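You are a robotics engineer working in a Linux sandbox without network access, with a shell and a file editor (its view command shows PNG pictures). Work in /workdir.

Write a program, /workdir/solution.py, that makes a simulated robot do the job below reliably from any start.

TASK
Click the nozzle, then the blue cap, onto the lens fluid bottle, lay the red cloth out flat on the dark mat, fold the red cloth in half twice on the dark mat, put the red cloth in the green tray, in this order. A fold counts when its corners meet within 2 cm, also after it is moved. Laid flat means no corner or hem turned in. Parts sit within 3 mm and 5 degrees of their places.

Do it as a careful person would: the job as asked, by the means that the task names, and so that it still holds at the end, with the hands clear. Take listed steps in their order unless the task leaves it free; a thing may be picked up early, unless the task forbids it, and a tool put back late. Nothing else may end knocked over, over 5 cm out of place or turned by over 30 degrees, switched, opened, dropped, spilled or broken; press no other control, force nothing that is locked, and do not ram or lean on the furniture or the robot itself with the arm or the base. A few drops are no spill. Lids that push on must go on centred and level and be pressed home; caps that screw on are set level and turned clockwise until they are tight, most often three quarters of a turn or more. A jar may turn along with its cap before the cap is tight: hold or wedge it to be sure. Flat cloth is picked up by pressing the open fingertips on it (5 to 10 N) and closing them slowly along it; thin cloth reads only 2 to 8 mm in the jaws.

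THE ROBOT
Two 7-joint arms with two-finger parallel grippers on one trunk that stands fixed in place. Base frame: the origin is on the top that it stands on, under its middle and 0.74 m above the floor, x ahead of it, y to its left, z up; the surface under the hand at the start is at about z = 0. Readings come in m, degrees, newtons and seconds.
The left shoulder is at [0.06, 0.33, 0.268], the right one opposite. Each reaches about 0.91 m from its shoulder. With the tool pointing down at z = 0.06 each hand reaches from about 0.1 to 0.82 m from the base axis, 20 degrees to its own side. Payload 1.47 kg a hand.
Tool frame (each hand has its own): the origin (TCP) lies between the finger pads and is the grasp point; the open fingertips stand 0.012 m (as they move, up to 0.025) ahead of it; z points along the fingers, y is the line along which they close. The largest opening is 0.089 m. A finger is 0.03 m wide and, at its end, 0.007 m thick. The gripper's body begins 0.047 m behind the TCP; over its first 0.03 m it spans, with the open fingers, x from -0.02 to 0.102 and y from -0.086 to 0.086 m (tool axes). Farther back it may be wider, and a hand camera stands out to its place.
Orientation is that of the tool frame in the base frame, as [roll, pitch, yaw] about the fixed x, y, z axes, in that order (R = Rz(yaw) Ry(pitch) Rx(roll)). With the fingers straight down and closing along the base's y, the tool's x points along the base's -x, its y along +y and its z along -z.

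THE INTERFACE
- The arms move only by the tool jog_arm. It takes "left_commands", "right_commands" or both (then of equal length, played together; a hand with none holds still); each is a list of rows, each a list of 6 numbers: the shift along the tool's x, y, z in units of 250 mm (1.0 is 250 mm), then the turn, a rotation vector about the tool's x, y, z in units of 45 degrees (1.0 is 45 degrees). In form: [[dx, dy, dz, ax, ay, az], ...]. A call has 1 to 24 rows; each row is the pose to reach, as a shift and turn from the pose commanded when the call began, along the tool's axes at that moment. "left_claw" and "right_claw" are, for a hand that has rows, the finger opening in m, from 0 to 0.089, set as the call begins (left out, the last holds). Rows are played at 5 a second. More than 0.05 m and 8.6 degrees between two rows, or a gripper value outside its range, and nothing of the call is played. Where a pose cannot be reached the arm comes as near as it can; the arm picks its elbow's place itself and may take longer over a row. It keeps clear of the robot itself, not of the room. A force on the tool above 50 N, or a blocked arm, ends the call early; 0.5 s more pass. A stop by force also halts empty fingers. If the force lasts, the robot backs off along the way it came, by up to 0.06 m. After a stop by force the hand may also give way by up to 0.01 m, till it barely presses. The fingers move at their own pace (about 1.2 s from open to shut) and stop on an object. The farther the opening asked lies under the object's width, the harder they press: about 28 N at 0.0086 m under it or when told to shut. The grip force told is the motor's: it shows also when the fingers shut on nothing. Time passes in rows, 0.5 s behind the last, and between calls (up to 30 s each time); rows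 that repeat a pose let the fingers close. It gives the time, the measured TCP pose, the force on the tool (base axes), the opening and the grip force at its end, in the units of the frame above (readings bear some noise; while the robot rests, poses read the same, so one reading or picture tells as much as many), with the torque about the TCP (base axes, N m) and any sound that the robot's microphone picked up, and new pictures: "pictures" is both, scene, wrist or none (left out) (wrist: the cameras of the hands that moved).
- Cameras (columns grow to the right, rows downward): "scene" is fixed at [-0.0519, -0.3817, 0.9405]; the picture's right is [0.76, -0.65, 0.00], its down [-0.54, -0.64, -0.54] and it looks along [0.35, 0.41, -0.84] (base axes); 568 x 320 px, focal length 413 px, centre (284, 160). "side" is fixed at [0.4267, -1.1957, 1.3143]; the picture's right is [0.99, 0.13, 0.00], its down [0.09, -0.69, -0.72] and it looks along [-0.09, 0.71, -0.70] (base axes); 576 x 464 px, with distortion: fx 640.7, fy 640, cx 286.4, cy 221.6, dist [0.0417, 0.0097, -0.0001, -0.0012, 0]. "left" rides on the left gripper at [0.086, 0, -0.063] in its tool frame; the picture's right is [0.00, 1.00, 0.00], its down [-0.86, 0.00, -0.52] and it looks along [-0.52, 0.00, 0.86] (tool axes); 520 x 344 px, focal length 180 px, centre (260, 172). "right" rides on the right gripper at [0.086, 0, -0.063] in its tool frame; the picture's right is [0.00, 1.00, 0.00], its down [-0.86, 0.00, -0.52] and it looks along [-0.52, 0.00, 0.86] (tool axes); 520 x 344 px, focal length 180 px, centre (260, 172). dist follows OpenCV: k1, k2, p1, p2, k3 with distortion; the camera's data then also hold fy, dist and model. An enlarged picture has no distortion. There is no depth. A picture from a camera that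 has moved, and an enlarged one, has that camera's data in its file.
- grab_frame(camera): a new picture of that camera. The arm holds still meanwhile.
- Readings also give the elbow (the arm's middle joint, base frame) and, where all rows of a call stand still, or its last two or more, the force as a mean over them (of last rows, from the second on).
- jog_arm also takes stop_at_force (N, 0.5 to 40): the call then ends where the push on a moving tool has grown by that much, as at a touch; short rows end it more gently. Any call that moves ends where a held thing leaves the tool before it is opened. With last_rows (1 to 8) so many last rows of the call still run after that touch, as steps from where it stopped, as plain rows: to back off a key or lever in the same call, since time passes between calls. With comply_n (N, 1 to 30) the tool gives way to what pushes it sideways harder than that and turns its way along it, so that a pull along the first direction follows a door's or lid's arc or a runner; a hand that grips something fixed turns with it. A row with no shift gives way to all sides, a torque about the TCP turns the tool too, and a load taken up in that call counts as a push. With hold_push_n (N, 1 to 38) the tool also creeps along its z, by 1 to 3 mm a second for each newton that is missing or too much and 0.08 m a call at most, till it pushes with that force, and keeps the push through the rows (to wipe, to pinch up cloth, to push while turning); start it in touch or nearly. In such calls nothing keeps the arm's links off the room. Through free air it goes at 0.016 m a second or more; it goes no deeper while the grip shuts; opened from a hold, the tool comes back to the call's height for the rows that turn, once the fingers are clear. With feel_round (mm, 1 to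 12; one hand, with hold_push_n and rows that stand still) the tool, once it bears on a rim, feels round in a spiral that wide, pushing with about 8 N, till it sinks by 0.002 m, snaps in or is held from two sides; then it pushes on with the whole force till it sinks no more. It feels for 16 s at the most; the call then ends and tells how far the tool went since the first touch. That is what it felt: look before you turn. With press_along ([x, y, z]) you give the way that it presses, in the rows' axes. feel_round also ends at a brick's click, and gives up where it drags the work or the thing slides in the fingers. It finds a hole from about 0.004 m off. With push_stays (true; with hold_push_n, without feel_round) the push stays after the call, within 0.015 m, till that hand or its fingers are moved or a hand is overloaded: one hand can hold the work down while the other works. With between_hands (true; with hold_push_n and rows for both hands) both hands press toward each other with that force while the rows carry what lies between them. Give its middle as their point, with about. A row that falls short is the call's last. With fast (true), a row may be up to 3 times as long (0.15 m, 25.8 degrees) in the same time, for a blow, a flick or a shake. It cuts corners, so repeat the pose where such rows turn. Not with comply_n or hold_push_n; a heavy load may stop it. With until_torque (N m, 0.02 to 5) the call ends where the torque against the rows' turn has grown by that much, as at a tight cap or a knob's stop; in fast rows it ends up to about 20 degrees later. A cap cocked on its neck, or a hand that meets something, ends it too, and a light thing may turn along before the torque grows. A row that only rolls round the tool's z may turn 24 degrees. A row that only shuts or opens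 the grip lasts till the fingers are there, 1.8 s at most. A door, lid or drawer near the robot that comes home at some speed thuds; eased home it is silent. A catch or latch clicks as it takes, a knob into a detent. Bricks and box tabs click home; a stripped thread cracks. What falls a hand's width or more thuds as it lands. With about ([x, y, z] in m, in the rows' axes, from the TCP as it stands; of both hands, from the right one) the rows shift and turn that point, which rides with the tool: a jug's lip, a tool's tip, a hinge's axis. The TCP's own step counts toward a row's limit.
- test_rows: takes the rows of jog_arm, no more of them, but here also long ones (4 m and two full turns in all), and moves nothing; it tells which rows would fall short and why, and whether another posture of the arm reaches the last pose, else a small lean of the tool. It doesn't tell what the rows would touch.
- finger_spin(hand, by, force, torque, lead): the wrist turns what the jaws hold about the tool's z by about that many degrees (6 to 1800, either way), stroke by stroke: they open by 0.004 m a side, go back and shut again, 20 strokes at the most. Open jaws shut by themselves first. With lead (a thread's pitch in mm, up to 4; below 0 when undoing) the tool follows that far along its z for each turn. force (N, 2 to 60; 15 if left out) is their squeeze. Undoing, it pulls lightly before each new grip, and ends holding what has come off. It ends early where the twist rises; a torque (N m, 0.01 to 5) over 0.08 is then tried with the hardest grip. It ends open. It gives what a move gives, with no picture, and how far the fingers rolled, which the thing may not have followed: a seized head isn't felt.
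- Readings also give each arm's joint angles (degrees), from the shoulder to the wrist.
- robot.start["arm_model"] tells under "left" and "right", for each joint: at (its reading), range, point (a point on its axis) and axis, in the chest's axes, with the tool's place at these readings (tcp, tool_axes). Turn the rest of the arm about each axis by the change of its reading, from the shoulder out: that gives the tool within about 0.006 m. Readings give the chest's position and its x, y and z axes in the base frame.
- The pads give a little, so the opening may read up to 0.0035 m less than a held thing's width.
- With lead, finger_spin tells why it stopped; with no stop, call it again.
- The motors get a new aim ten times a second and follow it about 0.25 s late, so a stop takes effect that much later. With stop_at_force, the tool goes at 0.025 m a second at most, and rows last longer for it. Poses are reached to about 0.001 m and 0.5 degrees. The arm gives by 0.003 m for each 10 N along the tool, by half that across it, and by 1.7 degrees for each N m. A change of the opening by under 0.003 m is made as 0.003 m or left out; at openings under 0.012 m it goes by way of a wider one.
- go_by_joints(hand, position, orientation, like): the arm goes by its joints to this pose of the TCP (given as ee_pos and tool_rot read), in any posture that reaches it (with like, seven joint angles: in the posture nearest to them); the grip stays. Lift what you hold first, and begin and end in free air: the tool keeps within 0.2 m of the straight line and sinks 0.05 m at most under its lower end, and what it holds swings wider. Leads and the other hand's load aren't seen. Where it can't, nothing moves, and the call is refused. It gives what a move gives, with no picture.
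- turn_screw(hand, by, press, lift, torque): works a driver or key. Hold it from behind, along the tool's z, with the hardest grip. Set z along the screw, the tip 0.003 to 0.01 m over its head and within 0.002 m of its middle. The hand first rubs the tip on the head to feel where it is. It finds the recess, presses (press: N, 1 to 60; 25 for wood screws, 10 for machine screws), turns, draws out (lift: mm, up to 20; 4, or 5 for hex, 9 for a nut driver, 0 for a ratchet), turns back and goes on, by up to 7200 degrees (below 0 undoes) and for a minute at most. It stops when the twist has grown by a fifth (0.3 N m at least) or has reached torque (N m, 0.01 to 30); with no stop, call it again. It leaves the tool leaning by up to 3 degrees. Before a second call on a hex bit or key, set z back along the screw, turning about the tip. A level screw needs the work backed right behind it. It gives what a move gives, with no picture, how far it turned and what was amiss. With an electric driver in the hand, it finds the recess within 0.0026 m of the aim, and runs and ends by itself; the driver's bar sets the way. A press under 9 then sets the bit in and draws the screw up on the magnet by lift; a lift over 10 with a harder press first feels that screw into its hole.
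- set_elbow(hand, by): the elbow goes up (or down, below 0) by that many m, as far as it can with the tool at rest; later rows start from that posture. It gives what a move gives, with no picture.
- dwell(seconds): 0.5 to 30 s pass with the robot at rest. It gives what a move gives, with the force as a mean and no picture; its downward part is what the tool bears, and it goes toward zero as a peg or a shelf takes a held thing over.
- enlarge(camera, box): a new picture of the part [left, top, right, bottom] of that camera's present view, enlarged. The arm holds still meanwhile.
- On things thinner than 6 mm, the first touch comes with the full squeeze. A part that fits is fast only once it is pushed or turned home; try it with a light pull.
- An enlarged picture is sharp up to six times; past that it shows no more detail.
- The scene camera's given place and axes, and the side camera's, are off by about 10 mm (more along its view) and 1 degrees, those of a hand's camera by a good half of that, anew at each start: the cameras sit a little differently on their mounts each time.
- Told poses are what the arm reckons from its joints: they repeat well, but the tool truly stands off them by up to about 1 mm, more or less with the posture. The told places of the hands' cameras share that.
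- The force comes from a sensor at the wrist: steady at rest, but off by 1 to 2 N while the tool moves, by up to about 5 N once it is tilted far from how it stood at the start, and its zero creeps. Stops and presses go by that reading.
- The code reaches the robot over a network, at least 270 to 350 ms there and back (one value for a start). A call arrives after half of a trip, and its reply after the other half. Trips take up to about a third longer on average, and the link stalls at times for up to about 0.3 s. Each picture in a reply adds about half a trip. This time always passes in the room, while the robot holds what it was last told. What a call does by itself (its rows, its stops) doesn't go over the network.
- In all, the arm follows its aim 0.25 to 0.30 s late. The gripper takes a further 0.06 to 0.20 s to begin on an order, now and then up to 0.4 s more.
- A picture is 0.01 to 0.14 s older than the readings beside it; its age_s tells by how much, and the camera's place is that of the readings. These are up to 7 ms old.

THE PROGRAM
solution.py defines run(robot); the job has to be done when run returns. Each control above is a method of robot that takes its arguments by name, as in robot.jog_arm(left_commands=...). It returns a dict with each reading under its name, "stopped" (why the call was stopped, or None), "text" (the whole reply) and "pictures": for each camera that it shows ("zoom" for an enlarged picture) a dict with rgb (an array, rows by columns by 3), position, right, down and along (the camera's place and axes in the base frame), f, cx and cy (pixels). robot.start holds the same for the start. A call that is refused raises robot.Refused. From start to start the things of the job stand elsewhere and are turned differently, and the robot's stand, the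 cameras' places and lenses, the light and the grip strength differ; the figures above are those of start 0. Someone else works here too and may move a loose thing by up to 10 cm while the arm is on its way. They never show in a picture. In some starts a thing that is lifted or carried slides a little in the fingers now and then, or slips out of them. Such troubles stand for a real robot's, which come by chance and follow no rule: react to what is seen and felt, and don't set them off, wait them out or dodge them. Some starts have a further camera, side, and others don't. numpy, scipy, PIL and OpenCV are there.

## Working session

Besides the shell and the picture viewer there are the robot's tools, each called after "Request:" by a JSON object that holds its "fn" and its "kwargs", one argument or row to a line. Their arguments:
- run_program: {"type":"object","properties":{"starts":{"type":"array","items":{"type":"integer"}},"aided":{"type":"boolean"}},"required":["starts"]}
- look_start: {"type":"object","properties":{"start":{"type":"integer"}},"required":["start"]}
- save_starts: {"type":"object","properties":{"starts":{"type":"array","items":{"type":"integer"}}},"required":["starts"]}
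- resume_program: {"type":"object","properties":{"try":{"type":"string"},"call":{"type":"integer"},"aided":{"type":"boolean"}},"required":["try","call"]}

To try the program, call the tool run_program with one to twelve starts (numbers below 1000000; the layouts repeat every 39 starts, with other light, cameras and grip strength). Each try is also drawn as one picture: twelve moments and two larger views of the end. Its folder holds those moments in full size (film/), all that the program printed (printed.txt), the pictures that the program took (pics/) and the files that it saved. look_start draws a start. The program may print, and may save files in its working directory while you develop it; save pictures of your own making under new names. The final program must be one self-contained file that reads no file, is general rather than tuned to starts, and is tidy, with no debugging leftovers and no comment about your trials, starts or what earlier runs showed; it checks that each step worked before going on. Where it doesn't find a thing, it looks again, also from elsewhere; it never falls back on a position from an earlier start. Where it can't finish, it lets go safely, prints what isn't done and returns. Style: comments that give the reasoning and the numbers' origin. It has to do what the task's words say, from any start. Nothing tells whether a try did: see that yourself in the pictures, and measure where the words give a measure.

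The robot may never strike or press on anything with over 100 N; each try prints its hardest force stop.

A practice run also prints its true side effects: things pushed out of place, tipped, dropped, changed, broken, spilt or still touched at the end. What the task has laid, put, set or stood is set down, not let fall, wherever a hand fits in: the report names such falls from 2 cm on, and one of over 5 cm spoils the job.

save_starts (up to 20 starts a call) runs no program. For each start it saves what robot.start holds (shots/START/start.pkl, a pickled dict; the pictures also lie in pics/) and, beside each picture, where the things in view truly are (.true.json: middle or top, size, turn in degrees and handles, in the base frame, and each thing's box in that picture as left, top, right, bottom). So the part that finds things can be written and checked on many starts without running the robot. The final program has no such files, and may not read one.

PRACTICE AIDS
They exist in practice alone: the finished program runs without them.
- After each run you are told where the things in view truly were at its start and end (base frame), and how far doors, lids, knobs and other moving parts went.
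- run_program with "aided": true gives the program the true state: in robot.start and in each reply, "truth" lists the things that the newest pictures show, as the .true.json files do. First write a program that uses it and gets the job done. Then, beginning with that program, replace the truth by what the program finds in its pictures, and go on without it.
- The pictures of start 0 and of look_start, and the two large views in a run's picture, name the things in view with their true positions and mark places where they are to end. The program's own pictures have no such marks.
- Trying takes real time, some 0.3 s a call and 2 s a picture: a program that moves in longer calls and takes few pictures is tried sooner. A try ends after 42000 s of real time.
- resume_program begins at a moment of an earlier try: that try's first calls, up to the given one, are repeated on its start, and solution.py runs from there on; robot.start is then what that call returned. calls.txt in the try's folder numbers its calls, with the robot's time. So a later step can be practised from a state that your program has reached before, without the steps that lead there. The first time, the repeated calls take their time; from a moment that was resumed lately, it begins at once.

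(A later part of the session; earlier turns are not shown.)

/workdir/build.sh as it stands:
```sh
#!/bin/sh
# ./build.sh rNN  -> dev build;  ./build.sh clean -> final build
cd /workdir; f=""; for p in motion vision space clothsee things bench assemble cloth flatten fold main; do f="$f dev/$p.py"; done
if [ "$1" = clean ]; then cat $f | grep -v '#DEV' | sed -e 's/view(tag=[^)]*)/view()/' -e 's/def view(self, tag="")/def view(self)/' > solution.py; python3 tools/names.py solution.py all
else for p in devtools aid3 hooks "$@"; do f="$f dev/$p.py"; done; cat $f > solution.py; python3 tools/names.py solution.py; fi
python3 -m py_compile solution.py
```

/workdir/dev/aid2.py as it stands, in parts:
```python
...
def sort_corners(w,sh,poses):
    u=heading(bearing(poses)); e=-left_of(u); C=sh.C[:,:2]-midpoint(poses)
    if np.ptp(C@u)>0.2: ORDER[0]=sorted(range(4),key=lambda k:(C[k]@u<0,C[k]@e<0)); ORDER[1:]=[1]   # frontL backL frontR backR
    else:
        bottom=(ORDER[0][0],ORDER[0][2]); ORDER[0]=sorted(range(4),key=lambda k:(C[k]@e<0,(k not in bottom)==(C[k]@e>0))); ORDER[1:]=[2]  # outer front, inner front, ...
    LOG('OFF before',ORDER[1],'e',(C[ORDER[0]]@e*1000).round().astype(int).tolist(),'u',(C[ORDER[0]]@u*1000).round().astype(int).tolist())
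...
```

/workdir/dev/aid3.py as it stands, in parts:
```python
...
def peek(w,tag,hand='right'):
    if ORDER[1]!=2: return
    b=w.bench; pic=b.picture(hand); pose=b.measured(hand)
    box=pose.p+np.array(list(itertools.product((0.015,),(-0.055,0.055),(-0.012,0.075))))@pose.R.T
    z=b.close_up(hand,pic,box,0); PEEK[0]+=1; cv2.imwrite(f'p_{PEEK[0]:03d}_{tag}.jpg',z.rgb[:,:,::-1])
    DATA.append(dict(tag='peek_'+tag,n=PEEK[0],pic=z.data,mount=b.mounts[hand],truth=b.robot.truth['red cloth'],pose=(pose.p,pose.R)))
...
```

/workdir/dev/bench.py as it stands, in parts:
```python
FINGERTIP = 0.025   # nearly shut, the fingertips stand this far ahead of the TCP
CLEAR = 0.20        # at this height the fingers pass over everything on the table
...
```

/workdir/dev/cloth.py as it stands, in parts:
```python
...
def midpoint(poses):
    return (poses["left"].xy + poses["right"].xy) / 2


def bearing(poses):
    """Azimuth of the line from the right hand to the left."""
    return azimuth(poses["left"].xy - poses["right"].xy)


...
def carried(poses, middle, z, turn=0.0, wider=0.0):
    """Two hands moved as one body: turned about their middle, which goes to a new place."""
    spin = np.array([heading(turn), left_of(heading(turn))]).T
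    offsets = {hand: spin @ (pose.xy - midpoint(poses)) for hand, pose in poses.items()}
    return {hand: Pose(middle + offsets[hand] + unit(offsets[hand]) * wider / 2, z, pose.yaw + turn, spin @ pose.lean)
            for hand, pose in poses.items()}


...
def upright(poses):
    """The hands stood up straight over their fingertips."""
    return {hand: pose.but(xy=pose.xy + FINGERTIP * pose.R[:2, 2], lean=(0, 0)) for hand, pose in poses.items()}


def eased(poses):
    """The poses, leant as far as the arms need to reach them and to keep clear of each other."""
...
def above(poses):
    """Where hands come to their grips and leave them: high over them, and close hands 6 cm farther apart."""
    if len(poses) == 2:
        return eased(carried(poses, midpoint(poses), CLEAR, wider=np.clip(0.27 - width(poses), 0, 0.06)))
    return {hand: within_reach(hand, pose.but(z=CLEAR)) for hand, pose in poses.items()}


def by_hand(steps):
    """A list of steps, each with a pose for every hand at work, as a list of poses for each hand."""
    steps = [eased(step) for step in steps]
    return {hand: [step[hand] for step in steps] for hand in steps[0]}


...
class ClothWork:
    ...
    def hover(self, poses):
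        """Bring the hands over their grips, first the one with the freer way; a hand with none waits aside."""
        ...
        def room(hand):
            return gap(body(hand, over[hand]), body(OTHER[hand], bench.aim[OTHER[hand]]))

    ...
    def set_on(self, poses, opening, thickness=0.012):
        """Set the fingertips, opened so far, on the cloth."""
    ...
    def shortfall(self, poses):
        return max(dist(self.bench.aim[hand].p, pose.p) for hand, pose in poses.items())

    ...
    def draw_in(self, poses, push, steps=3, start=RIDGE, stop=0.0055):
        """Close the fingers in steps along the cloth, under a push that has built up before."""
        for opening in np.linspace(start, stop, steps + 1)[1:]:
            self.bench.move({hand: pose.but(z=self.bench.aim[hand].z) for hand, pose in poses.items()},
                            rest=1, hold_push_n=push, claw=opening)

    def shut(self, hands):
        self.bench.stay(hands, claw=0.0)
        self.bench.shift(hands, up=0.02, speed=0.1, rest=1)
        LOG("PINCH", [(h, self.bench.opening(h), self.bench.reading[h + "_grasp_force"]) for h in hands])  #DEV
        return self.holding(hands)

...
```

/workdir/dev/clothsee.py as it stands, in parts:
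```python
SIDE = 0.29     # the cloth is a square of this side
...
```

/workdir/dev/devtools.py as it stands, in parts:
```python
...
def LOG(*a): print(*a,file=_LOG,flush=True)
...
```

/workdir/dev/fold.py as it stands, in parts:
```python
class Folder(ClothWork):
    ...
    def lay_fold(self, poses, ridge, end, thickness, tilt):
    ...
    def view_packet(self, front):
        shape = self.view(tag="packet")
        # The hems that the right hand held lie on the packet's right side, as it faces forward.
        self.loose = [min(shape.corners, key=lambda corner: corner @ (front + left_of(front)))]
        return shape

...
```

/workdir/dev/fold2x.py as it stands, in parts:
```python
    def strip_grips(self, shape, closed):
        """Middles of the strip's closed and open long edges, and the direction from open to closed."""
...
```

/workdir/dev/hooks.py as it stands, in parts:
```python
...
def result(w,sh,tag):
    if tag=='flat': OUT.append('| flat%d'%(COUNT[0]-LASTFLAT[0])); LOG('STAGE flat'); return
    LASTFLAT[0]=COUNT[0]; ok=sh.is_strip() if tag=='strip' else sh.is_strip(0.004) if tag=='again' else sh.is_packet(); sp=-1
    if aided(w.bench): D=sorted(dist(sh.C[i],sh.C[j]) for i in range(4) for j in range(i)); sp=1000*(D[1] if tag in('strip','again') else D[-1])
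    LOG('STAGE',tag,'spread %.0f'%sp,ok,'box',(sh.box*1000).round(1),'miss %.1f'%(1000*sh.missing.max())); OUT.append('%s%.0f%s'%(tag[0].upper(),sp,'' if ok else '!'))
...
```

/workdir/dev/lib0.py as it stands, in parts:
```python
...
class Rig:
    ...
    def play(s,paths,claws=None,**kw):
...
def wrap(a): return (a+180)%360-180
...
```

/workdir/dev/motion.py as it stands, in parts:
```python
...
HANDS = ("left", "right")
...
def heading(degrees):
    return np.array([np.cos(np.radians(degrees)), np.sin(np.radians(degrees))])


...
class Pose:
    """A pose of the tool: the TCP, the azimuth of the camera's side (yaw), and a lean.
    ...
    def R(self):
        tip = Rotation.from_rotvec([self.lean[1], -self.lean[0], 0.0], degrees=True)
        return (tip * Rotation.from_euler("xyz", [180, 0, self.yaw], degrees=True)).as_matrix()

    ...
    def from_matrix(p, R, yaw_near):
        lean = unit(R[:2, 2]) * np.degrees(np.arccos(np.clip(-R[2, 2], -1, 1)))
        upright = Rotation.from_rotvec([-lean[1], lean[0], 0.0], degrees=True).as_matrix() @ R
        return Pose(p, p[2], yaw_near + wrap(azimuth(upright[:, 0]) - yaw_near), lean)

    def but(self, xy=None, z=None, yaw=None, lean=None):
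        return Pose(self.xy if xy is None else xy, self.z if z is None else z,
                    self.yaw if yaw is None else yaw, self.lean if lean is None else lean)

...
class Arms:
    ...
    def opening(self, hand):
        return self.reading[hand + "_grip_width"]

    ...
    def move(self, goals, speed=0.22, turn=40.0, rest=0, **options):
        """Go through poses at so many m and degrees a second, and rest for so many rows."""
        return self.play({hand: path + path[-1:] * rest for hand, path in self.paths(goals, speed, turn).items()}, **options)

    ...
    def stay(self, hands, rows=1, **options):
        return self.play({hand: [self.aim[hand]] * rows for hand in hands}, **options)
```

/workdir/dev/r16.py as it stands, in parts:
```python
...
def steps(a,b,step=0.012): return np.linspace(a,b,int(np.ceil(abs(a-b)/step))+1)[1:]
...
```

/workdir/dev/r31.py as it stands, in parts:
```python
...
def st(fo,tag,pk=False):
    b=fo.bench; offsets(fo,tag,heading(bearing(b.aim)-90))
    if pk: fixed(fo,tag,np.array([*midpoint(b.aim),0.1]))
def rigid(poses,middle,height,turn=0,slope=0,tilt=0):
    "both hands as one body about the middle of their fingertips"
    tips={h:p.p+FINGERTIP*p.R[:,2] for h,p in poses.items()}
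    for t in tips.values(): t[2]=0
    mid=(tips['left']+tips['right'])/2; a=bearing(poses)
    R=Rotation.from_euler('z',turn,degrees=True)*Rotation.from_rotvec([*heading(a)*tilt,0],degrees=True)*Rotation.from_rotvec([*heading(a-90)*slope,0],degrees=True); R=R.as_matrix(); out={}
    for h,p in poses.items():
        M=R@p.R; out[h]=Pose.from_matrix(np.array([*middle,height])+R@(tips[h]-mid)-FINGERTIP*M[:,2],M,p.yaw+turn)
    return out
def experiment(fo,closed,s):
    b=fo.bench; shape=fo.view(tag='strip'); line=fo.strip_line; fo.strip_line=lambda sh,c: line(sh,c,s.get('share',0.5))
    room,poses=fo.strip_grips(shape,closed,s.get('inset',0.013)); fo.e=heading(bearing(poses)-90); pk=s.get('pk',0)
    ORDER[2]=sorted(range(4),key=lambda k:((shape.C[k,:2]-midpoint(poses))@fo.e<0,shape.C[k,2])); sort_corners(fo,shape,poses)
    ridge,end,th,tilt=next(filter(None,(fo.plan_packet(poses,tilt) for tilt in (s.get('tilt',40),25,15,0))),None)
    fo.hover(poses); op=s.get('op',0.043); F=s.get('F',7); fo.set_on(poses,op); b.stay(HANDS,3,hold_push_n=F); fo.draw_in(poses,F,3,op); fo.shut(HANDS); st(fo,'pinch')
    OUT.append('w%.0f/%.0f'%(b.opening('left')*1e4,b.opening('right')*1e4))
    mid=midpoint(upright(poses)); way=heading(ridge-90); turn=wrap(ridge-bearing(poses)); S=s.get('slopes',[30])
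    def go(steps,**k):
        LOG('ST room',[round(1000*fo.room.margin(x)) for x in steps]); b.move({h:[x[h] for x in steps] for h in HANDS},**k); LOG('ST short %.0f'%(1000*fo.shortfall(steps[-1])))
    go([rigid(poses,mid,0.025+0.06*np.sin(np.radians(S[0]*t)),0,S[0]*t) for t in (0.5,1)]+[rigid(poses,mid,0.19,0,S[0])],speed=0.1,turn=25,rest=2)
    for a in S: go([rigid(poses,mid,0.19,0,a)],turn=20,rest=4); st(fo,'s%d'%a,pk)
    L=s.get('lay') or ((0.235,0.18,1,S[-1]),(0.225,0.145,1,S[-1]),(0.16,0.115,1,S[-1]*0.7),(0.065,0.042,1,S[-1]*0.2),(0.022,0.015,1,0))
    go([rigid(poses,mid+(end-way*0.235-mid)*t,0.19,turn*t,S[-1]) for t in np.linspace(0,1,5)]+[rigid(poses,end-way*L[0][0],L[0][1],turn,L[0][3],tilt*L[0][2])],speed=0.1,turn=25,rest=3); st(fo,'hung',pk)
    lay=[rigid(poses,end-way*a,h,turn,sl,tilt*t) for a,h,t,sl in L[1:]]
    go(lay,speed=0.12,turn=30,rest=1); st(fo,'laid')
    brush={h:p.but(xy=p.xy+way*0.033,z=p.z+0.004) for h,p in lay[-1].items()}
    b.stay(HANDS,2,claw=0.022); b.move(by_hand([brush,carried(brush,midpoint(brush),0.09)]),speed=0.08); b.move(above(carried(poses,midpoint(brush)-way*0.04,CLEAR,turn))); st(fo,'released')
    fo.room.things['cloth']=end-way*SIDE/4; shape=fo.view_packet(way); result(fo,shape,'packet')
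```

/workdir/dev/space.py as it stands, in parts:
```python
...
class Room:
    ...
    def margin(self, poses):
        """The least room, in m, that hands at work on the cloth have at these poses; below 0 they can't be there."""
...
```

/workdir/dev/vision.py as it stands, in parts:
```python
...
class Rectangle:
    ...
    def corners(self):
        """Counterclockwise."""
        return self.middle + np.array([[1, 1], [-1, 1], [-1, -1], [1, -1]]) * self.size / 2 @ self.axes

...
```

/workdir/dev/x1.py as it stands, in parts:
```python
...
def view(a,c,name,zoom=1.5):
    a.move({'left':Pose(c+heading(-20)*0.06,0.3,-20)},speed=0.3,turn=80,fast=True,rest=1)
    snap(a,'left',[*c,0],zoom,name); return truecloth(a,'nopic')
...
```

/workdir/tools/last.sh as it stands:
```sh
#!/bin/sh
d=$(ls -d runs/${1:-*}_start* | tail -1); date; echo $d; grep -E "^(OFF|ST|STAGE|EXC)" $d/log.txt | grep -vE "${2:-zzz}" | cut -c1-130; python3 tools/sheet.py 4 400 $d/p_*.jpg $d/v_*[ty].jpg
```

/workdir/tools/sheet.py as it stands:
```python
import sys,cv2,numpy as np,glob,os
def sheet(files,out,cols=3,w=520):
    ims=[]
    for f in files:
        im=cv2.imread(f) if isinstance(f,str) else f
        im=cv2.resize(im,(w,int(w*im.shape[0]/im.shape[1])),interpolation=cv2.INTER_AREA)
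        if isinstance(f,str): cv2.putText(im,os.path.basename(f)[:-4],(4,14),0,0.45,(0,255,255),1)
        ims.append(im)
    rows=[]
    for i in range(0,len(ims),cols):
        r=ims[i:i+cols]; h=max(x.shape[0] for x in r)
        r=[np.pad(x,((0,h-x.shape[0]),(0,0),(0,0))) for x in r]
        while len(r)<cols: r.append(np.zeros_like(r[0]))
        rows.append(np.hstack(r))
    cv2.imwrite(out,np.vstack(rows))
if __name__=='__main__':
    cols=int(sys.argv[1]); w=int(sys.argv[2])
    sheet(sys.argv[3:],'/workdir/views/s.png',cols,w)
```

View /workdir/views/s.png

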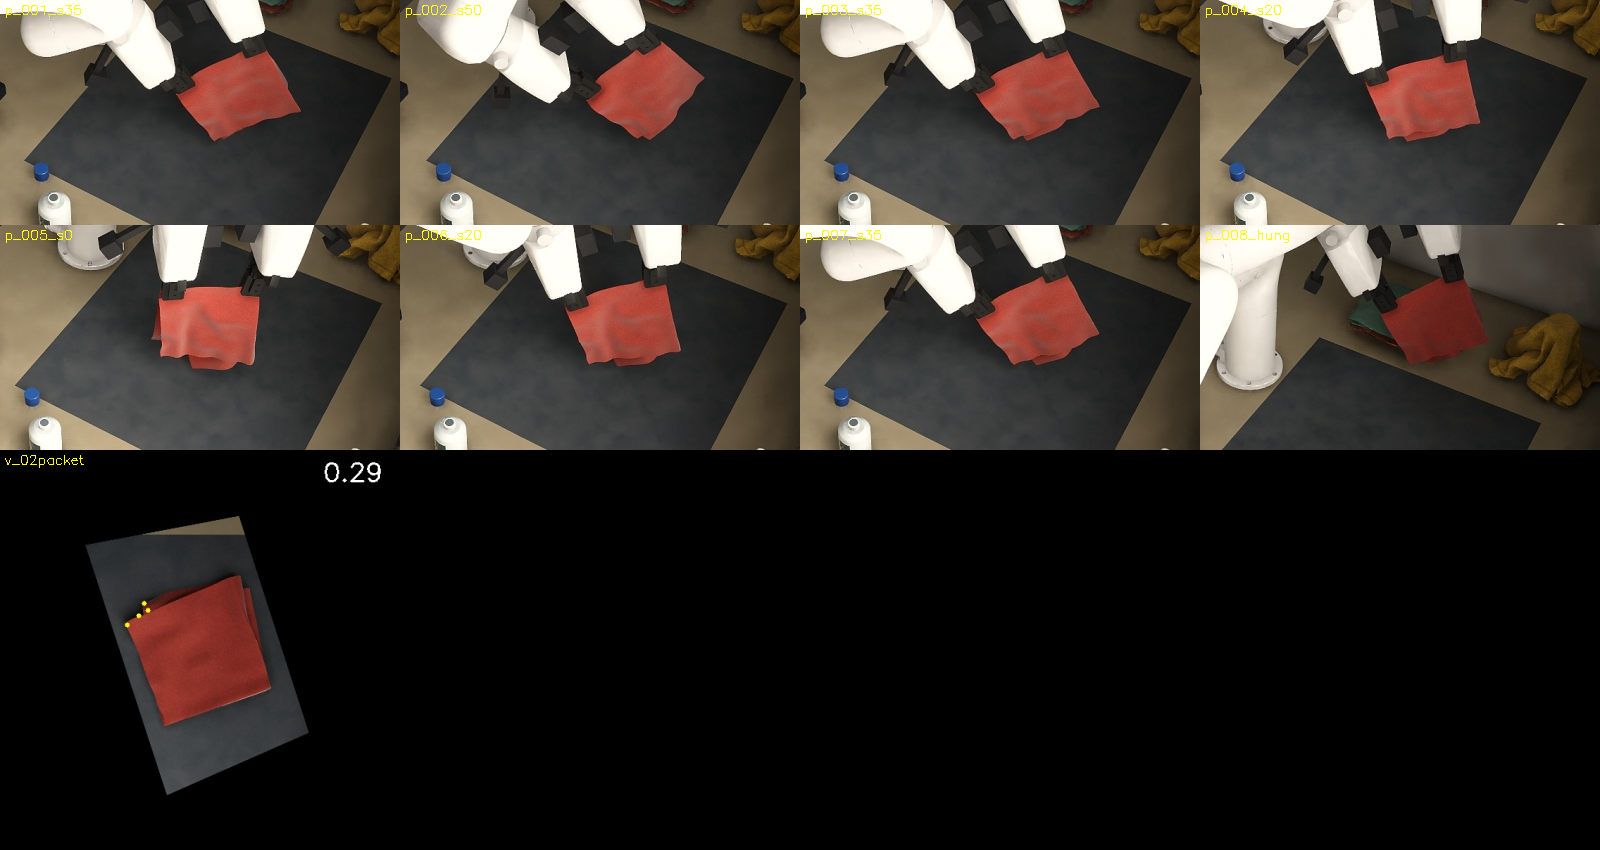

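```bash
cd /workdir
python3 - <<'E'
s=open('dev/r31.py').read()
a=s.index("    for a in S:")
s=s[:a]+'''    st(fo,'slope',pk)
    for slope,op2,adv in s.get('re',[]):
        P=rigid(poses,mid,0.19,0,slope); go([P],turn=20,rest=1); pk and peek(fo,'held')
        b.stay(['right'],3,claw=op2); st(fo,'open',pk)
        if adv: q=P['right'].p+adv*P['right'].R[:,2]; b.move({'right':P['right'].but(xy=q,z=q[2])},speed=0.05,rest=1)
        pk and peek(fo,'open'); b.stay(['right'],2,claw=0.0); st(fo,'shut'); pk and peek(fo,'shut'); OUT.append('w%.0f'%(b.opening('right')*1e4))
    go([rigid(poses,mid,0.19,0,0)],turn=20,rest=3); st(fo,'level',pk); OUT.append('w%.0f'%(b.opening('right')*1e4))
    front=fo.lay_fold(poses,ridge,end,th,tilt); shape=fo.view_packet(front); result(fo,shape,'packet')
'''
open('dev/r32.py','w').write(s)
E
cat > queue.txt <<'E'
inset=0.015,op=0.045,pk=1,slopes=[45],re=[(55,0.03,0.005)]
E
./build.sh r32 res2; grep PACKET runs/065_start10/log.txt
```

```text
PACKET cost 38 20 [0.3998 0.2514] turn -2 tilt 40
```

Request:
{"fn": "resume_program", "kwargs": {
  "try": "051_start10",
  "call": 119,
  "aided": true
}}

```text
start 10: the program ran to its end; ended at 327 s after 55 calls; force stops 0; side effects: none; picture: runs/066_start10/film.png
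truly, at the start (base frame, m): lens fluid bottle middle [0.244, -0.098, 0.037], turned -67.0 degrees; white dropper nozzle middle [0.056, -0.167, 0.014], turned -65.0 degrees; blue dropper cap middle [0.172, -0.03, 0.01], turned 47.0 degrees; red cloth middle [0.238, -0.243, 0.017], its own corners [[0.153, -0.178, 0.005], [0.189, -0.248, 0.001], [0.229, -0.37, 0.001], [0.372, -0.255, 0.001]], 31% lying open; dark mat top [0.355, 0.23, 0.0], turned 90.0 degrees; cloth tray top [0.526, -0.136, 0.004], turned -94.0 degrees; pegged wooden platter middle [0.255, -0.57, 0.019], turned -90.0 degrees; iron carousel foot middle [0.265, -0.825, 0.042], turned -90.0 degrees; red spindle knob middle [0.07, -0.665, 0.01], turned 90.0 degrees; grey lens cup middle [0.07, -0.755, 0.011], turned 90.0 degrees; brass collar middle [0.07, -0.585, 0.004], turned 90.0 degrees; green tray middle [0.526, -0.136, 0.011], turned -94.0 degrees; nylon glide ring middle [0.07, -0.495, 0.006], turned 90.0 degrees; yellow-taped lens middle [0.265, -0.99, 0.024], turned -70.0 degrees; blue-taped lens middle [0.165, -0.99, 0.029], turned -80.0 degrees
truly, at the end (base frame, m): lens fluid bottle middle [0.244, -0.098, 0.037], turned -67.0 degrees; white dropper nozzle middle [0.056, -0.167, 0.014], turned -65.0 degrees; blue dropper cap middle [0.172, -0.03, 0.01], turned 47.0 degrees; red cloth middle [0.366, 0.357, 0.003], its own corners [[0.275, 0.401, 0.001], [0.278, 0.401, 0.002], [0.271, 0.379, 0.007], [0.277, 0.383, 0.001]], 28% lying open; dark mat top [0.355, 0.23, 0.0], turned 90.0 degrees; cloth tray top [0.526, -0.136, 0.004], turned -94.0 degrees; green tray middle [0.526, -0.136, 0.011], turned -94.0 degrees; folded green t-shirt middle [0.255, 0.601, 0.03], turned -89.0 degrees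; pegged wooden platter middle [0.255, -0.57, 0.019], turned -90.0 degrees; folded orange t-shirt middle [0.261, 0.606, 0.01], turned -91.0 degrees
inset=0.015,op=0.045,pk=1,slopes=[45],re=[(55,0.03,0.005)]
w23/19 w23 w23 P24! t326
```

```bash
cd /workdir && tools/last.sh "*" "short 0"
```

```text
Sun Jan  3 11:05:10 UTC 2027
runs/066_start10
OFF before 2 e [150, 143, -147, -142] u [-71, -74, -72, -71]
OFF pinch 2 e [136, 129, -129, -126] u [-69, -71, -71, -70] z [1, 3, 4, 1] top 0.033 spread 266
ST room [11, 11, 11]
OFF slope 2 e [2, 17, -27, -6] u [63, 46, 46, 59] z [40, 48, 50, 47] top 0.246 spread 44
ST room [11]
OFF open 2 e [-7, 0, -34, -14] u [82, 69, 69, 81] z [50, 55, 58, 56] top 0.253 spread 35
OFF shut 2 e [-9, -6, -36, -17] u [84, 73, 74, 85] z [51, 56, 58, 58] top 0.253 spread 30
ST room [11]
OFF level 2 e [8, 14, -14, -1] u [-69, -76, -81, -66] z [47, 66, 67, 51] top 0.207 spread 32
OFF hung 2 e [-31, -27, -54, -39] u [-72, -74, -82, -65] z [28, 44, 57, 32] top 0.178 spread 39
OFF laid 2 e [-156, -139, -136, -154] u [-68, -74, -81, -66] z [1, 1, 7, 2] top 0.026 spread 24
OFF released 2 e [-150, -133, -131, -148] u [-68, -74, -81, -65] z [1, 1, 7, 2] top 0.024 spread 24
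STAGE packet spread 24 False box [155.2 161.6] miss 16.3
```

View /workdir/views/s.png

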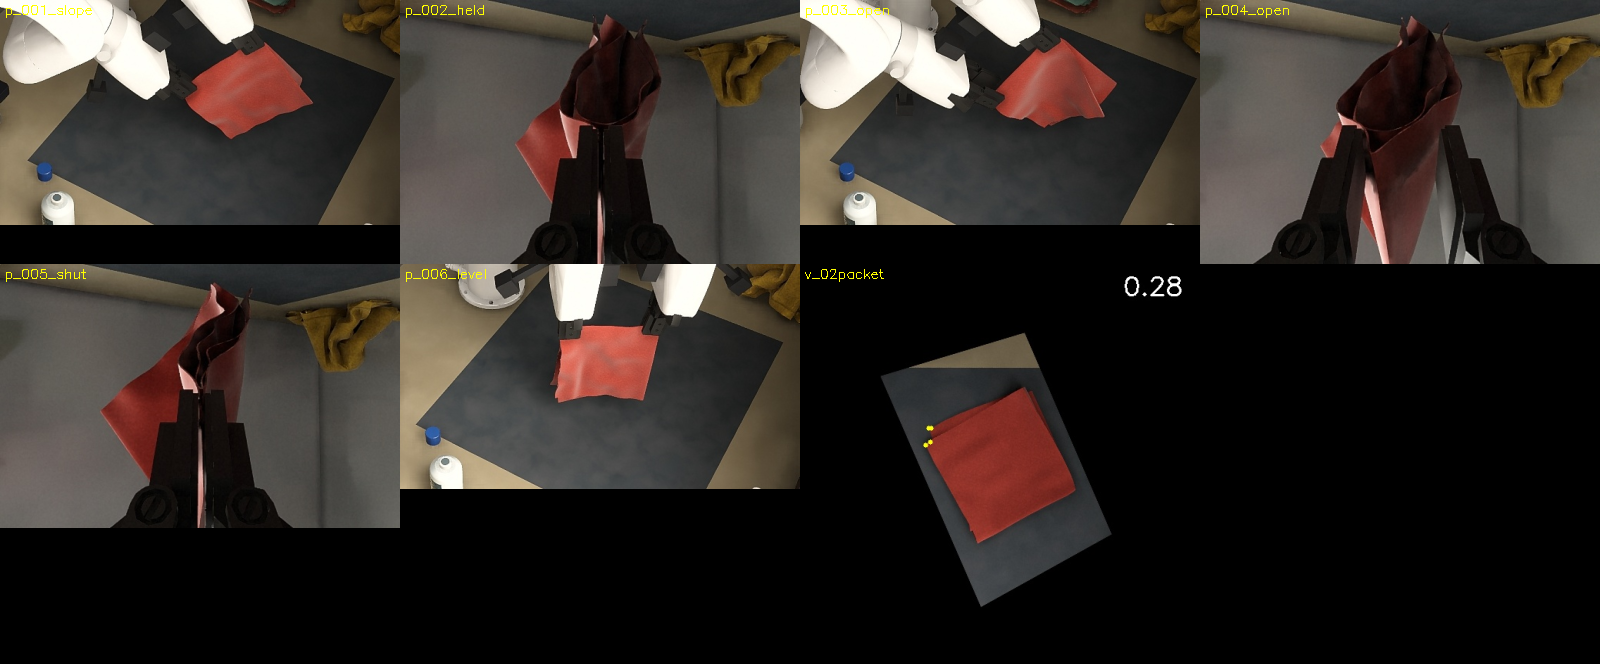

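```bash
cd /workdir && sed -i "s/go(\[P\],turn=20,rest=1); pk and peek(fo,'held')/go([P],turn=20,rest=1)/; s/st(fo,'open',pk)/st(fo,'open')/; s/st(fo,'slope',pk)/st(fo,'slope')/" dev/r32.py && python3 - <<'E'
s=open('dev/r32.py').read()
s=s.replace("if adv: q=P","if adv: deeper[0]+=adv; q=P").replace("-FINGERTIP*M[:,2],M","-(FINGERTIP-deeper[0]*(h=='right'))*M[:,2],M").replace("def rigid","deeper=[0]\ndef rigid")
s=s.replace("    front=fo.lay_fold(poses,ridge,end,th,tilt); shape=fo.view_packet(front); result(fo,shape,'packet')\n","""    d=deeper[0]; L=((0.235,0.165),(0.225,0.13),(0.16,0.11),(0.065,0.042+d*0.5),(0.022,0.015+d*0.77))
    go([rigid(poses,mid+(end-way*0.235-mid)*t,0.18,turn*t) for t in np.linspace(0,1,5)]+[rigid(poses,end-way*L[0][0],L[0][1],turn,0,tilt)],speed=0.1,turn=25,rest=3); st(fo,'hung')
    lay=[rigid(poses,end-way*a,h,turn,0,tilt) for a,h in L[1:]]
    go(lay,speed=0.12,turn=30,rest=1); st(fo,'laid')
    brush={h:p.but(xy=p.xy+way*0.04,z=p.z+0.004) for h,p in lay[-1].items()}
    b.stay(HANDS,2,claw=0.022); b.move(by_hand([brush,carried(brush,midpoint(brush),0.09)]),speed=0.08); b.move(above(carried(poses,midpoint(brush)-way*0.04,CLEAR,turn))); st(fo,'released')
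    fo.room.things['cloth']=end-way*SIDE/4; shape=fo.view_packet(way); result(fo,shape,'packet')
""").replace("b.move({h:[x[h] for x in steps] for h in HANDS},**k)","b.move(by_hand(steps),**k)").replace("fo.room.margin(x)","fo.room.margin(eased(x))").replace("fo.shortfall(steps[-1])","fo.shortfall(eased(steps[-1]))")
open('dev/r32.py','w').write(s)
E
cat > queue.txt <<'E'
inset=0.015,op=0.045,pk=1,slopes=[45],re=[(55,0.045,0.02),(55,0.035,0),(55,0.035,0)]
E
./build.sh r32 res2
```

```text
(no output)
```

Request:
{"fn": "resume_program", "kwargs": {
  "try": "051_start10",
  "call": 119,
  "aided": true
}}

```text
start 10: the program ran to its end; ended at 342 s after 67 calls; force stops 0; side effects: none; picture: runs/067_start10/film.png
truly, at the start (base frame, m): lens fluid bottle middle [0.244, -0.098, 0.037], turned -67.0 degrees; white dropper nozzle middle [0.056, -0.167, 0.014], turned -65.0 degrees; blue dropper cap middle [0.172, -0.03, 0.01], turned 47.0 degrees; red cloth middle [0.238, -0.243, 0.017], its own corners [[0.153, -0.178, 0.005], [0.189, -0.248, 0.001], [0.229, -0.37, 0.001], [0.372, -0.255, 0.001]], 31% lying open; dark mat top [0.355, 0.23, 0.0], turned 90.0 degrees; cloth tray top [0.526, -0.136, 0.004], turned -94.0 degrees; pegged wooden platter middle [0.255, -0.57, 0.019], turned -90.0 degrees; iron carousel foot middle [0.265, -0.825, 0.042], turned -90.0 degrees; red spindle knob middle [0.07, -0.665, 0.01], turned 90.0 degrees; grey lens cup middle [0.07, -0.755, 0.011], turned 90.0 degrees; brass collar middle [0.07, -0.585, 0.004], turned 90.0 degrees; green tray middle [0.526, -0.136, 0.011], turned -94.0 degrees; nylon glide ring middle [0.07, -0.495, 0.006], turned 90.0 degrees; yellow-taped lens middle [0.265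, -0.99, 0.024], turned -70.0 degrees; blue-taped lens middle [0.165, -0.99, 0.029], turned -80.0 degrees
truly, at the end (base frame, m): lens fluid bottle middle [0.244, -0.098, 0.037], turned -67.0 degrees; white dropper nozzle middle [0.056, -0.167, 0.014], turned -65.0 degrees; blue dropper cap middle [0.172, -0.03, 0.01], turned 47.0 degrees; red cloth middle [0.37, 0.349, 0.003], its own corners [[0.277, 0.388, 0.002], [0.286, 0.389, 0.003], [0.276, 0.372, 0.005], [0.278, 0.372, 0.001]], 27% lying open; dark mat top [0.355, 0.23, 0.0], turned 90.0 degrees; cloth tray top [0.526, -0.136, 0.004], turned -94.0 degrees; green tray middle [0.526, -0.136, 0.011], turned -94.0 degrees; folded green t-shirt middle [0.255, 0.601, 0.03], turned -89.0 degrees; pegged wooden platter middle [0.255, -0.57, 0.019], turned -90.0 degrees; folded orange t-shirt middle [0.261, 0.606, 0.01], turned -91.0 degrees
inset=0.015,op=0.045,pk=1,slopes=[45],re=[(55,0.045,0.02),(55,0.035,0),(55,0.035,0)]
w23/23 w30 w30 w30 w30 P20! t341
```

```bash
cd /workdir && tools/last.sh "*" "short 0"
```

```text
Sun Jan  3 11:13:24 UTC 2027
runs/067_start10
OFF before 2 e [150, 143, -147, -142] u [-71, -74, -72, -71]
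OFF pinch 2 e [131, 124, -129, -127] u [-71, -72, -70, -69] z [1, 3, 5, 1] top 0.034 spread 260
ST room [11, 11, 11]
OFF slope 2 e [6, 12, -19, -3] u [59, 49, 43, 56] z [43, 49, 49, 46] top 0.247 spread 32
ST room [11]
OFF open 2 e [16, 20, -7, 13] u [83, 71, 64, 82] z [53, 57, 55, 56] top 0.254 spread 30
OFF shut 2 e [13, 16, -7, 9] u [76, 63, 59, 75] z [53, 56, 55, 56] top 0.254 spread 27
ST room [10]
OFF open 2 e [18, 21, -5, 13] u [75, 64, 56, 74] z [53, 57, 55, 56] top 0.254 spread 30
OFF shut 2 e [13, 16, -8, 9] u [76, 63, 58, 75] z [53, 56, 55, 56] top 0.254 spread 28
ST room [10]
OFF open 2 e [18, 21, -5, 13] u [75, 64, 56, 74] z [53, 57, 55, 56] top 0.254 spread 30
OFF shut 2 e [14, 16, -8, 9] u [75, 63, 58, 75] z [53, 56, 55, 56] top 0.254 spread 28
ST room [11]
OFF level 2 e [1, 2, -19, -5] u [-74, -80, -84, -73] z [53, 66, 71, 56] top 0.211 spread 29
ST room [11, 14, 22, 3, 9, 11]
OFF hung 2 e [-33, -26, -68, -48] u [-86, -83, -91, -82] z [43, 50, 71, 51] top 0.175 spread 48
ST room [17, 14, 9, 16]
OFF laid 2 e [-129, -113, -115, -127] u [-87, -92, -94, -78] z [2, 1, 5, 3] top 0.044 spread 20
OFF released 2 e [-138, -124, -124, -135] u [-72, -78, -80, -64] z [2, 1, 5, 3] top 0.027 spread 20
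STAGE packet spread 20 False box [150.9 158.3] miss 10.0
```

View /workdir/views/s.png

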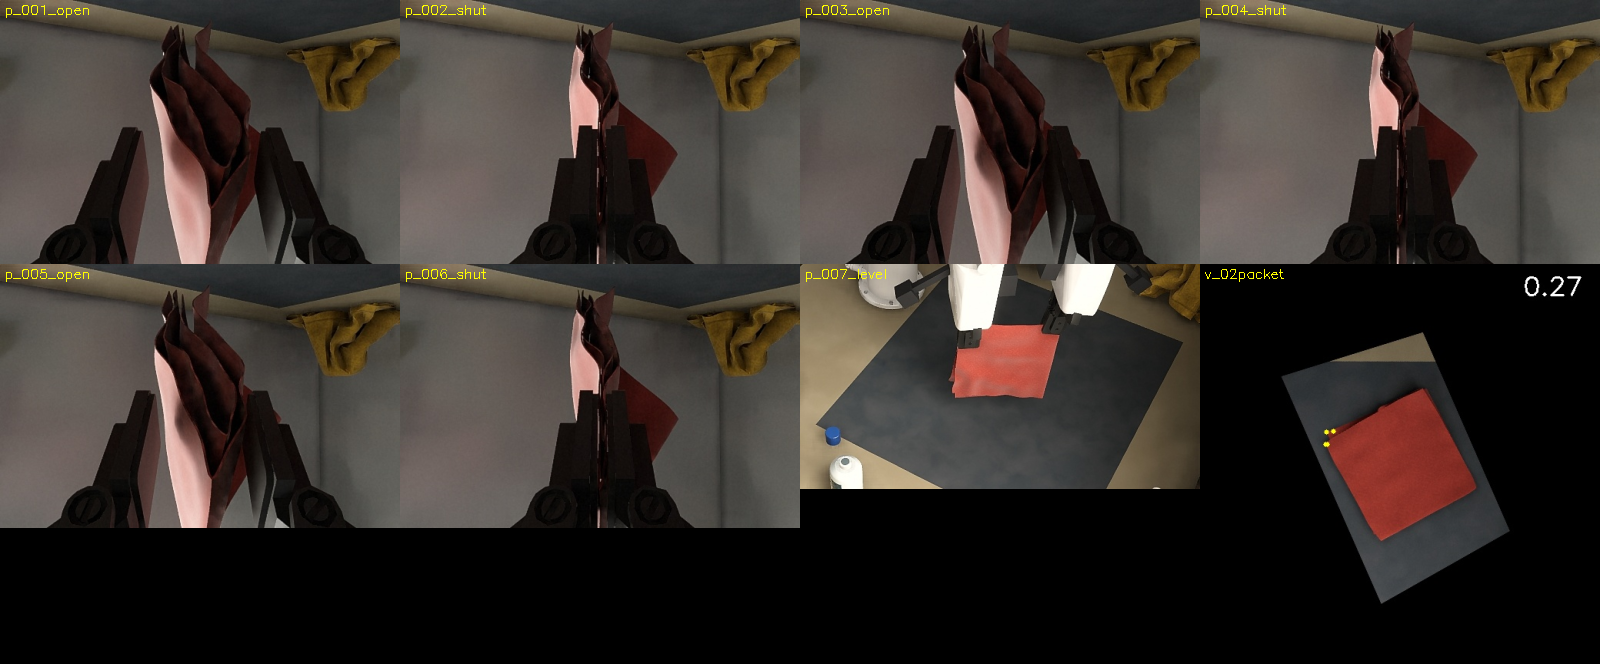

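```bash
cd /workdir
python3 - <<'E'
s=open('dev/r32.py').read()
a=s.index("deeper=[0]"); head=s[:a]
open('dev/r33.py','w').write(head+'''BITE={h:np.zeros(3) for h in HANDS}
def rigid(poses,middle,height,turn=0,slope=0,tilt=0):
    tips={h:p.p+FINGERTIP*p.R[:,2] for h,p in poses.items()}
    for t in tips.values(): t[2]=0
    mid=(tips['left']+tips['right'])/2; a=bearing(poses)
    R=Rotation.from_euler('z',turn,degrees=True)*Rotation.from_rotvec([*heading(a)*tilt,0],degrees=True)*Rotation.from_rotvec([*heading(a-90)*slope,0],degrees=True); R=R.as_matrix(); out={}
    for h,p in poses.items():
        d,sd,rot=BITE[h]; M=R@Rotation.from_rotvec([*heading(a-90)*rot,0],degrees=True).as_matrix()@p.R
        out[h]=Pose.from_matrix(np.array([*middle,height])+R@(tips[h]-mid+[*heading(a)*sd,-d])-FINGERTIP*M[:,2],M,p.yaw+turn)
    return out
def lag(fo,tag):
    b=fo.bench; C=corners(b); a=bearing(b.aim); R=Rotation.from_rotvec([*heading(a-90)*fo.slope,0],degrees=True); u,dn=R.apply([*heading(a),0]),R.apply([0,0,-1]); D=np.array([C[0]-C[1],C[3]-C[2],C[1]-C[2]])*1000
    tip=b.aim['right'].p+FINGERTIP*b.aim['right'].R[:,2]; o=((C[1]+C[2])/2-tip)*1000
    LOG('ST %-12s down %3.0f %3.0f in %3.0f %3.0f | f-b down %3.0f in %3.0f flare %3.0f | outer at %4.0f %4.0f w %.0f %.0f'%(tag,*(D[:2]@dn),*(D[:2]@u),D[2]@dn,D[2]@u,D[2,:2]@heading(a-90),o@dn,o@u,b.opening('left')*1e4,b.opening('right')*1e4))
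def experiment(fo,closed,s):
    b=fo.bench; shape=fo.view(tag='strip'); line=fo.strip_line; fo.strip_line=lambda sh,c: line(sh,c,s.get('share',0.5))
    room,poses=fo.strip_grips(shape,closed,s.get('inset',0.015)); fo.e=heading(bearing(poses)-90)
    poses['left']=poses['left'].but(xy=poses['left'].xy+heading(bearing(poses))*s.get('out',0))
    ORDER[2]=sorted(range(4),key=lambda k:((shape.C[k,:2]-midpoint(poses))@fo.e<0,shape.C[k,2])); sort_corners(fo,shape,poses)
    fo.hover(poses); op=s.get('op',0.045); F=s.get('F',7); fo.set_on(poses,op); b.stay(HANDS,3,hold_push_n=F); fo.draw_in(poses,F,3,op); fo.shut(HANDS)
    mid=midpoint(upright(poses)); fo.slope=s.get('slope',45); HN={'l':'left','r':'right'}
    def go(steps,**k):
        b.move(by_hand(steps),**k); x=fo.shortfall(eased(steps[-1])); r=min(fo.room.margin(eased(x)) for x in steps)
        if x>0.002 or r<0: LOG('ST short %.0f room %.0f'%(1000*x,1000*r))
    now=lambda: rigid(poses,mid,s.get('h',0.19),0,fo.slope)
    go([rigid(poses,mid,0.025+0.06*np.sin(np.radians(min(fo.slope,45)*t)),0,min(fo.slope,45)*t) for t in (0.5,1)]+[now()],speed=0.1,turn=25,rest=2); lag(fo,'up')
    for w in s['do'].split():
        if w[0]=='S': fo.slope=float(w[1:]); go([now()],turn=30,rest=3); lag(fo,w)
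        elif w[1]=='o': b.stay([HN[w[0]]],3,claw=float(w[2:])/1000); lag(fo,w)
        elif w[1]=='c': b.stay([HN[w[0]]],2,claw=0.0); lag(fo,w)
        elif w[1]=='p': peek(fo,w,HN[w[0]])
        elif w[1] in 'dsr': BITE[HN[w[0]]]['dsr'.index(w[1])]+=float(w[2:])/(1 if w[1]=='r' else 1000); go([now()],speed=0.06,rest=1)
        elif w[0]=='J':
            P=now(); d=float(w[2:])/1000*(np.array([0,0,1.]) if w[1]=='z' else P['right'].R[:,2] if w[1]=='t' else np.array([*fo.e,0])); Q={h:p.but(xy=p.p+d,z=p.z+d[2]) for h,p in P.items()}
            b.play({h:[Q[h],P[h]]*3+[P[h]]*2 for h in HANDS},fast=True); lag(fo,w)
        elif w=='LAY':
            ridge,end,tilt=30,np.array([0.3812,0.0767]),s.get('tilt',40); way=heading(ridge-90); turn=wrap(ridge-bearing(poses))
            d=max(v[0] for v in BITE.values()); L=((0.235,0.165),(0.225,0.13),(0.16,0.11),(0.065,0.042+d*0.5),(0.022,0.015+d*0.77))
            go([rigid(poses,mid+(end-way*0.235-mid)*t,0.18,turn*t) for t in np.linspace(0,1,5)]+[rigid(poses,end-way*L[0][0],L[0][1],turn,0,tilt)],speed=0.12,turn=35,rest=3)
            lay=[rigid(poses,end-way*a,h,turn,0,tilt) for a,h in L[1:]]; go(lay,speed=0.12,turn=30,rest=1)
            brush={h:p.but(xy=p.xy+way*0.04,z=p.z+0.004) for h,p in lay[-1].items()}
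            b.stay(HANDS,2,claw=0.022); b.move(by_hand([brush,carried(brush,midpoint(brush),0.09)]),speed=0.08); st(fo,'released')
''')
E
cat > queue.txt <<'E'
out=0.012,slope=55,do='S80 rp S55 ro45 rd20 rp Jz30 rc S80 ro12 Jt30 rp rc S0 lo30 lp ld15 lc S55 ro45 rc'
E
./build.sh r33 res2
```

```text
(no output)
```

Request:
{"fn": "resume_program", "kwargs": {
  "try": "051_start10",
  "call": 119,
  "aided": true
}}

```text
start 10: the program ran to its end; ended at 323 s after 59 calls; force stops 0; side effects: none; picture: runs/068_start10/film.png
truly, at the start (base frame, m): lens fluid bottle middle [0.244, -0.098, 0.037], turned -67.0 degrees; white dropper nozzle middle [0.056, -0.167, 0.014], turned -65.0 degrees; blue dropper cap middle [0.172, -0.03, 0.01], turned 47.0 degrees; red cloth middle [0.238, -0.243, 0.017], its own corners [[0.153, -0.178, 0.005], [0.189, -0.248, 0.001], [0.229, -0.37, 0.001], [0.372, -0.255, 0.001]], 31% lying open; dark mat top [0.355, 0.23, 0.0], turned 90.0 degrees; cloth tray top [0.526, -0.136, 0.004], turned -94.0 degrees; pegged wooden platter middle [0.255, -0.57, 0.019], turned -90.0 degrees; iron carousel foot middle [0.265, -0.825, 0.042], turned -90.0 degrees; red spindle knob middle [0.07, -0.665, 0.01], turned 90.0 degrees; grey lens cup middle [0.07, -0.755, 0.011], turned 90.0 degrees; brass collar middle [0.07, -0.585, 0.004], turned 90.0 degrees; green tray middle [0.526, -0.136, 0.011], turned -94.0 degrees; nylon glide ring middle [0.07, -0.495, 0.006], turned 90.0 degrees; yellow-taped lens middle [0.265, -0.99, 0.024], turned -70.0 degrees; blue-taped lens middle [0.165, -0.99, 0.029], turned -80.0 degrees
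truly, at the end (base frame, m): lens fluid bottle middle [0.244, -0.098, 0.037], turned -67.0 degrees; white dropper nozzle middle [0.056, -0.167, 0.014], turned -65.0 degrees; blue dropper cap middle [0.172, -0.03, 0.01], turned 47.0 degrees; red cloth middle [0.355, 0.152, 0.01], its own corners [[0.393, -0.011, 0.001], [0.228, 0.214, 0.001], [0.308, 0.091, 0.012], [0.334, 0.113, 0.001]], 39% lying open; dark mat top [0.355, 0.23, 0.0], turned 90.0 degrees; cloth tray top [0.526, -0.136, 0.004], turned -94.0 degrees; green tray middle [0.526, -0.136, 0.011], turned -94.0 degrees
out=0.012,slope=55,do='S80 rp S55 ro45 rd20 rp Jz30 rc S80 ro12 Jt30 rp rc S0 lo30 lp ld15 lc S55 ro45 rc'
t322
```

```bash
cd /workdir && tools/last.sh "*" "short 0"
```

```text
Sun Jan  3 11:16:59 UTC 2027
runs/068_start10
OFF before 2 e [150, 143, -147, -142] u [-77, -80, -78, -77]
ST up           down  -7  10 in -45 -42 | f-b down  21 in   6 flare -21 | outer at   35  -96 w 0 19
ST S80          down -75 -52 in -34 -30 | f-b down  22 in   3 flare -13 | outer at   13 -103 w 0 19
ST S55          down  -6  14 in -41 -40 | f-b down  18 in  -1 flare -13 | outer at   35  -97 w 0 19
ST ro45         down -22  14 in -15  -4 | f-b down  34 in  10 flare  -2 | outer at   42 -128 w 0 452
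ST Jz30         down -22  14 in -15  -4 | f-b down  34 in  10 flare  -2 | outer at   22 -128 w 0 452
ST rc           down -22  14 in -15  -4 | f-b down  34 in  10 flare  -2 | outer at   22 -128 w 0 0
ST short 7 room 9
ST S80          down -41  27 in  -7  -6 | f-b down  35 in  -5 flare   2 | outer at  -59 -128 w 0 0
ST ro12         down -41  27 in  -7  -6 | f-b down  35 in  -5 flare   2 | outer at  -59 -128 w 0 122
ST Jt30         down -29  14 in  -5  -9 | f-b down  35 in  -5 flare  -1 | outer at  -58 -128 w 0 122
ST rc           down -29  14 in  -5  -9 | f-b down  35 in  -5 flare  -1 | outer at  -58 -128 w 0 0
ST S0           down   0  11 in -26   9 | f-b down  11 in  34 flare  -2 | outer at  164  -11 w 0 0
ST lo30         down   0  11 in -26   9 | f-b down  11 in  34 flare  -2 | outer at  164  -11 w 300 0
ST lc           down   0  11 in -26   9 | f-b down  11 in  34 flare  -2 | outer at  164  -11 w 0 0
ST S55          down -22  14 in -15  -4 | f-b down  34 in  10 flare  -2 | outer at   22 -128 w 0 0
ST ro45         down -22  14 in -15  -4 | f-b down  34 in  10 flare  -2 | outer at   22 -128 w 0 445
ST rc           down -22  14 in -15  -4 | f-b down  34 in  10 flare  -2 | outer at   22 -128 w 0 0[ WARN:0@0.020] global loadsave.cpp:275 findDecoder imread_('runs/068_start10/v_*[ty].jpg'): can't open/read file: check file path/integrity
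Traceback (most recent call last):
  File "/workdir/tools/sheet.py", line 18, in <module>
    sheet(sys.argv[3:],'/workdir/views/s.png',cols,w)
    ~~~~~^^^^^^^^^^^^^^^^^^^^^^^^^^^^^^^^^^^^^^^^^^^^
  File "/workdir/tools/sheet.py", line 6, in sheet
    im=cv2.resize(im,(w,int(w*im.shape[0]/im.shape[1])),interpolation=cv2.INTER_AREA)
                              ^^^^^^^^
AttributeError: 'NoneType' object has no attribute 'shape'
```

View /workdir/views/s.png

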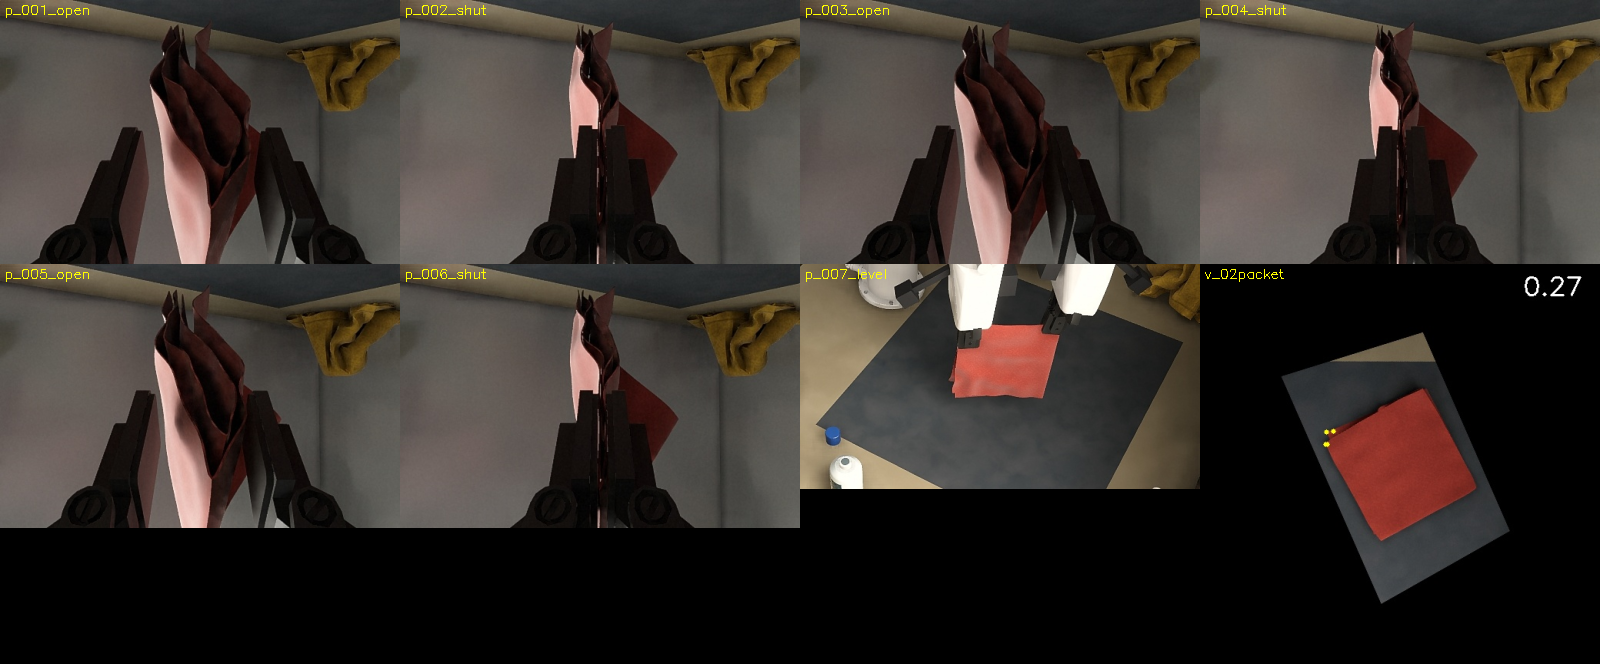

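```bash
cd /workdir && sed -i 's#python3 tools/sheet.py 4 400 .*#python3 tools/sheet.py 4 400 $(ls $d/p_*.jpg $d/v_*[ty].jpg 2>/dev/null)#' tools/last.sh; cat > queue.txt <<'E'
slope=50,do='S80 rp S55 ro45 rd20 Jz30 rc S80 ro12 Jt30 rp rc S0 lo30 ld12 ls12 lp lc S55 ro45 rp rc'
E
```

```text
(no output)
```

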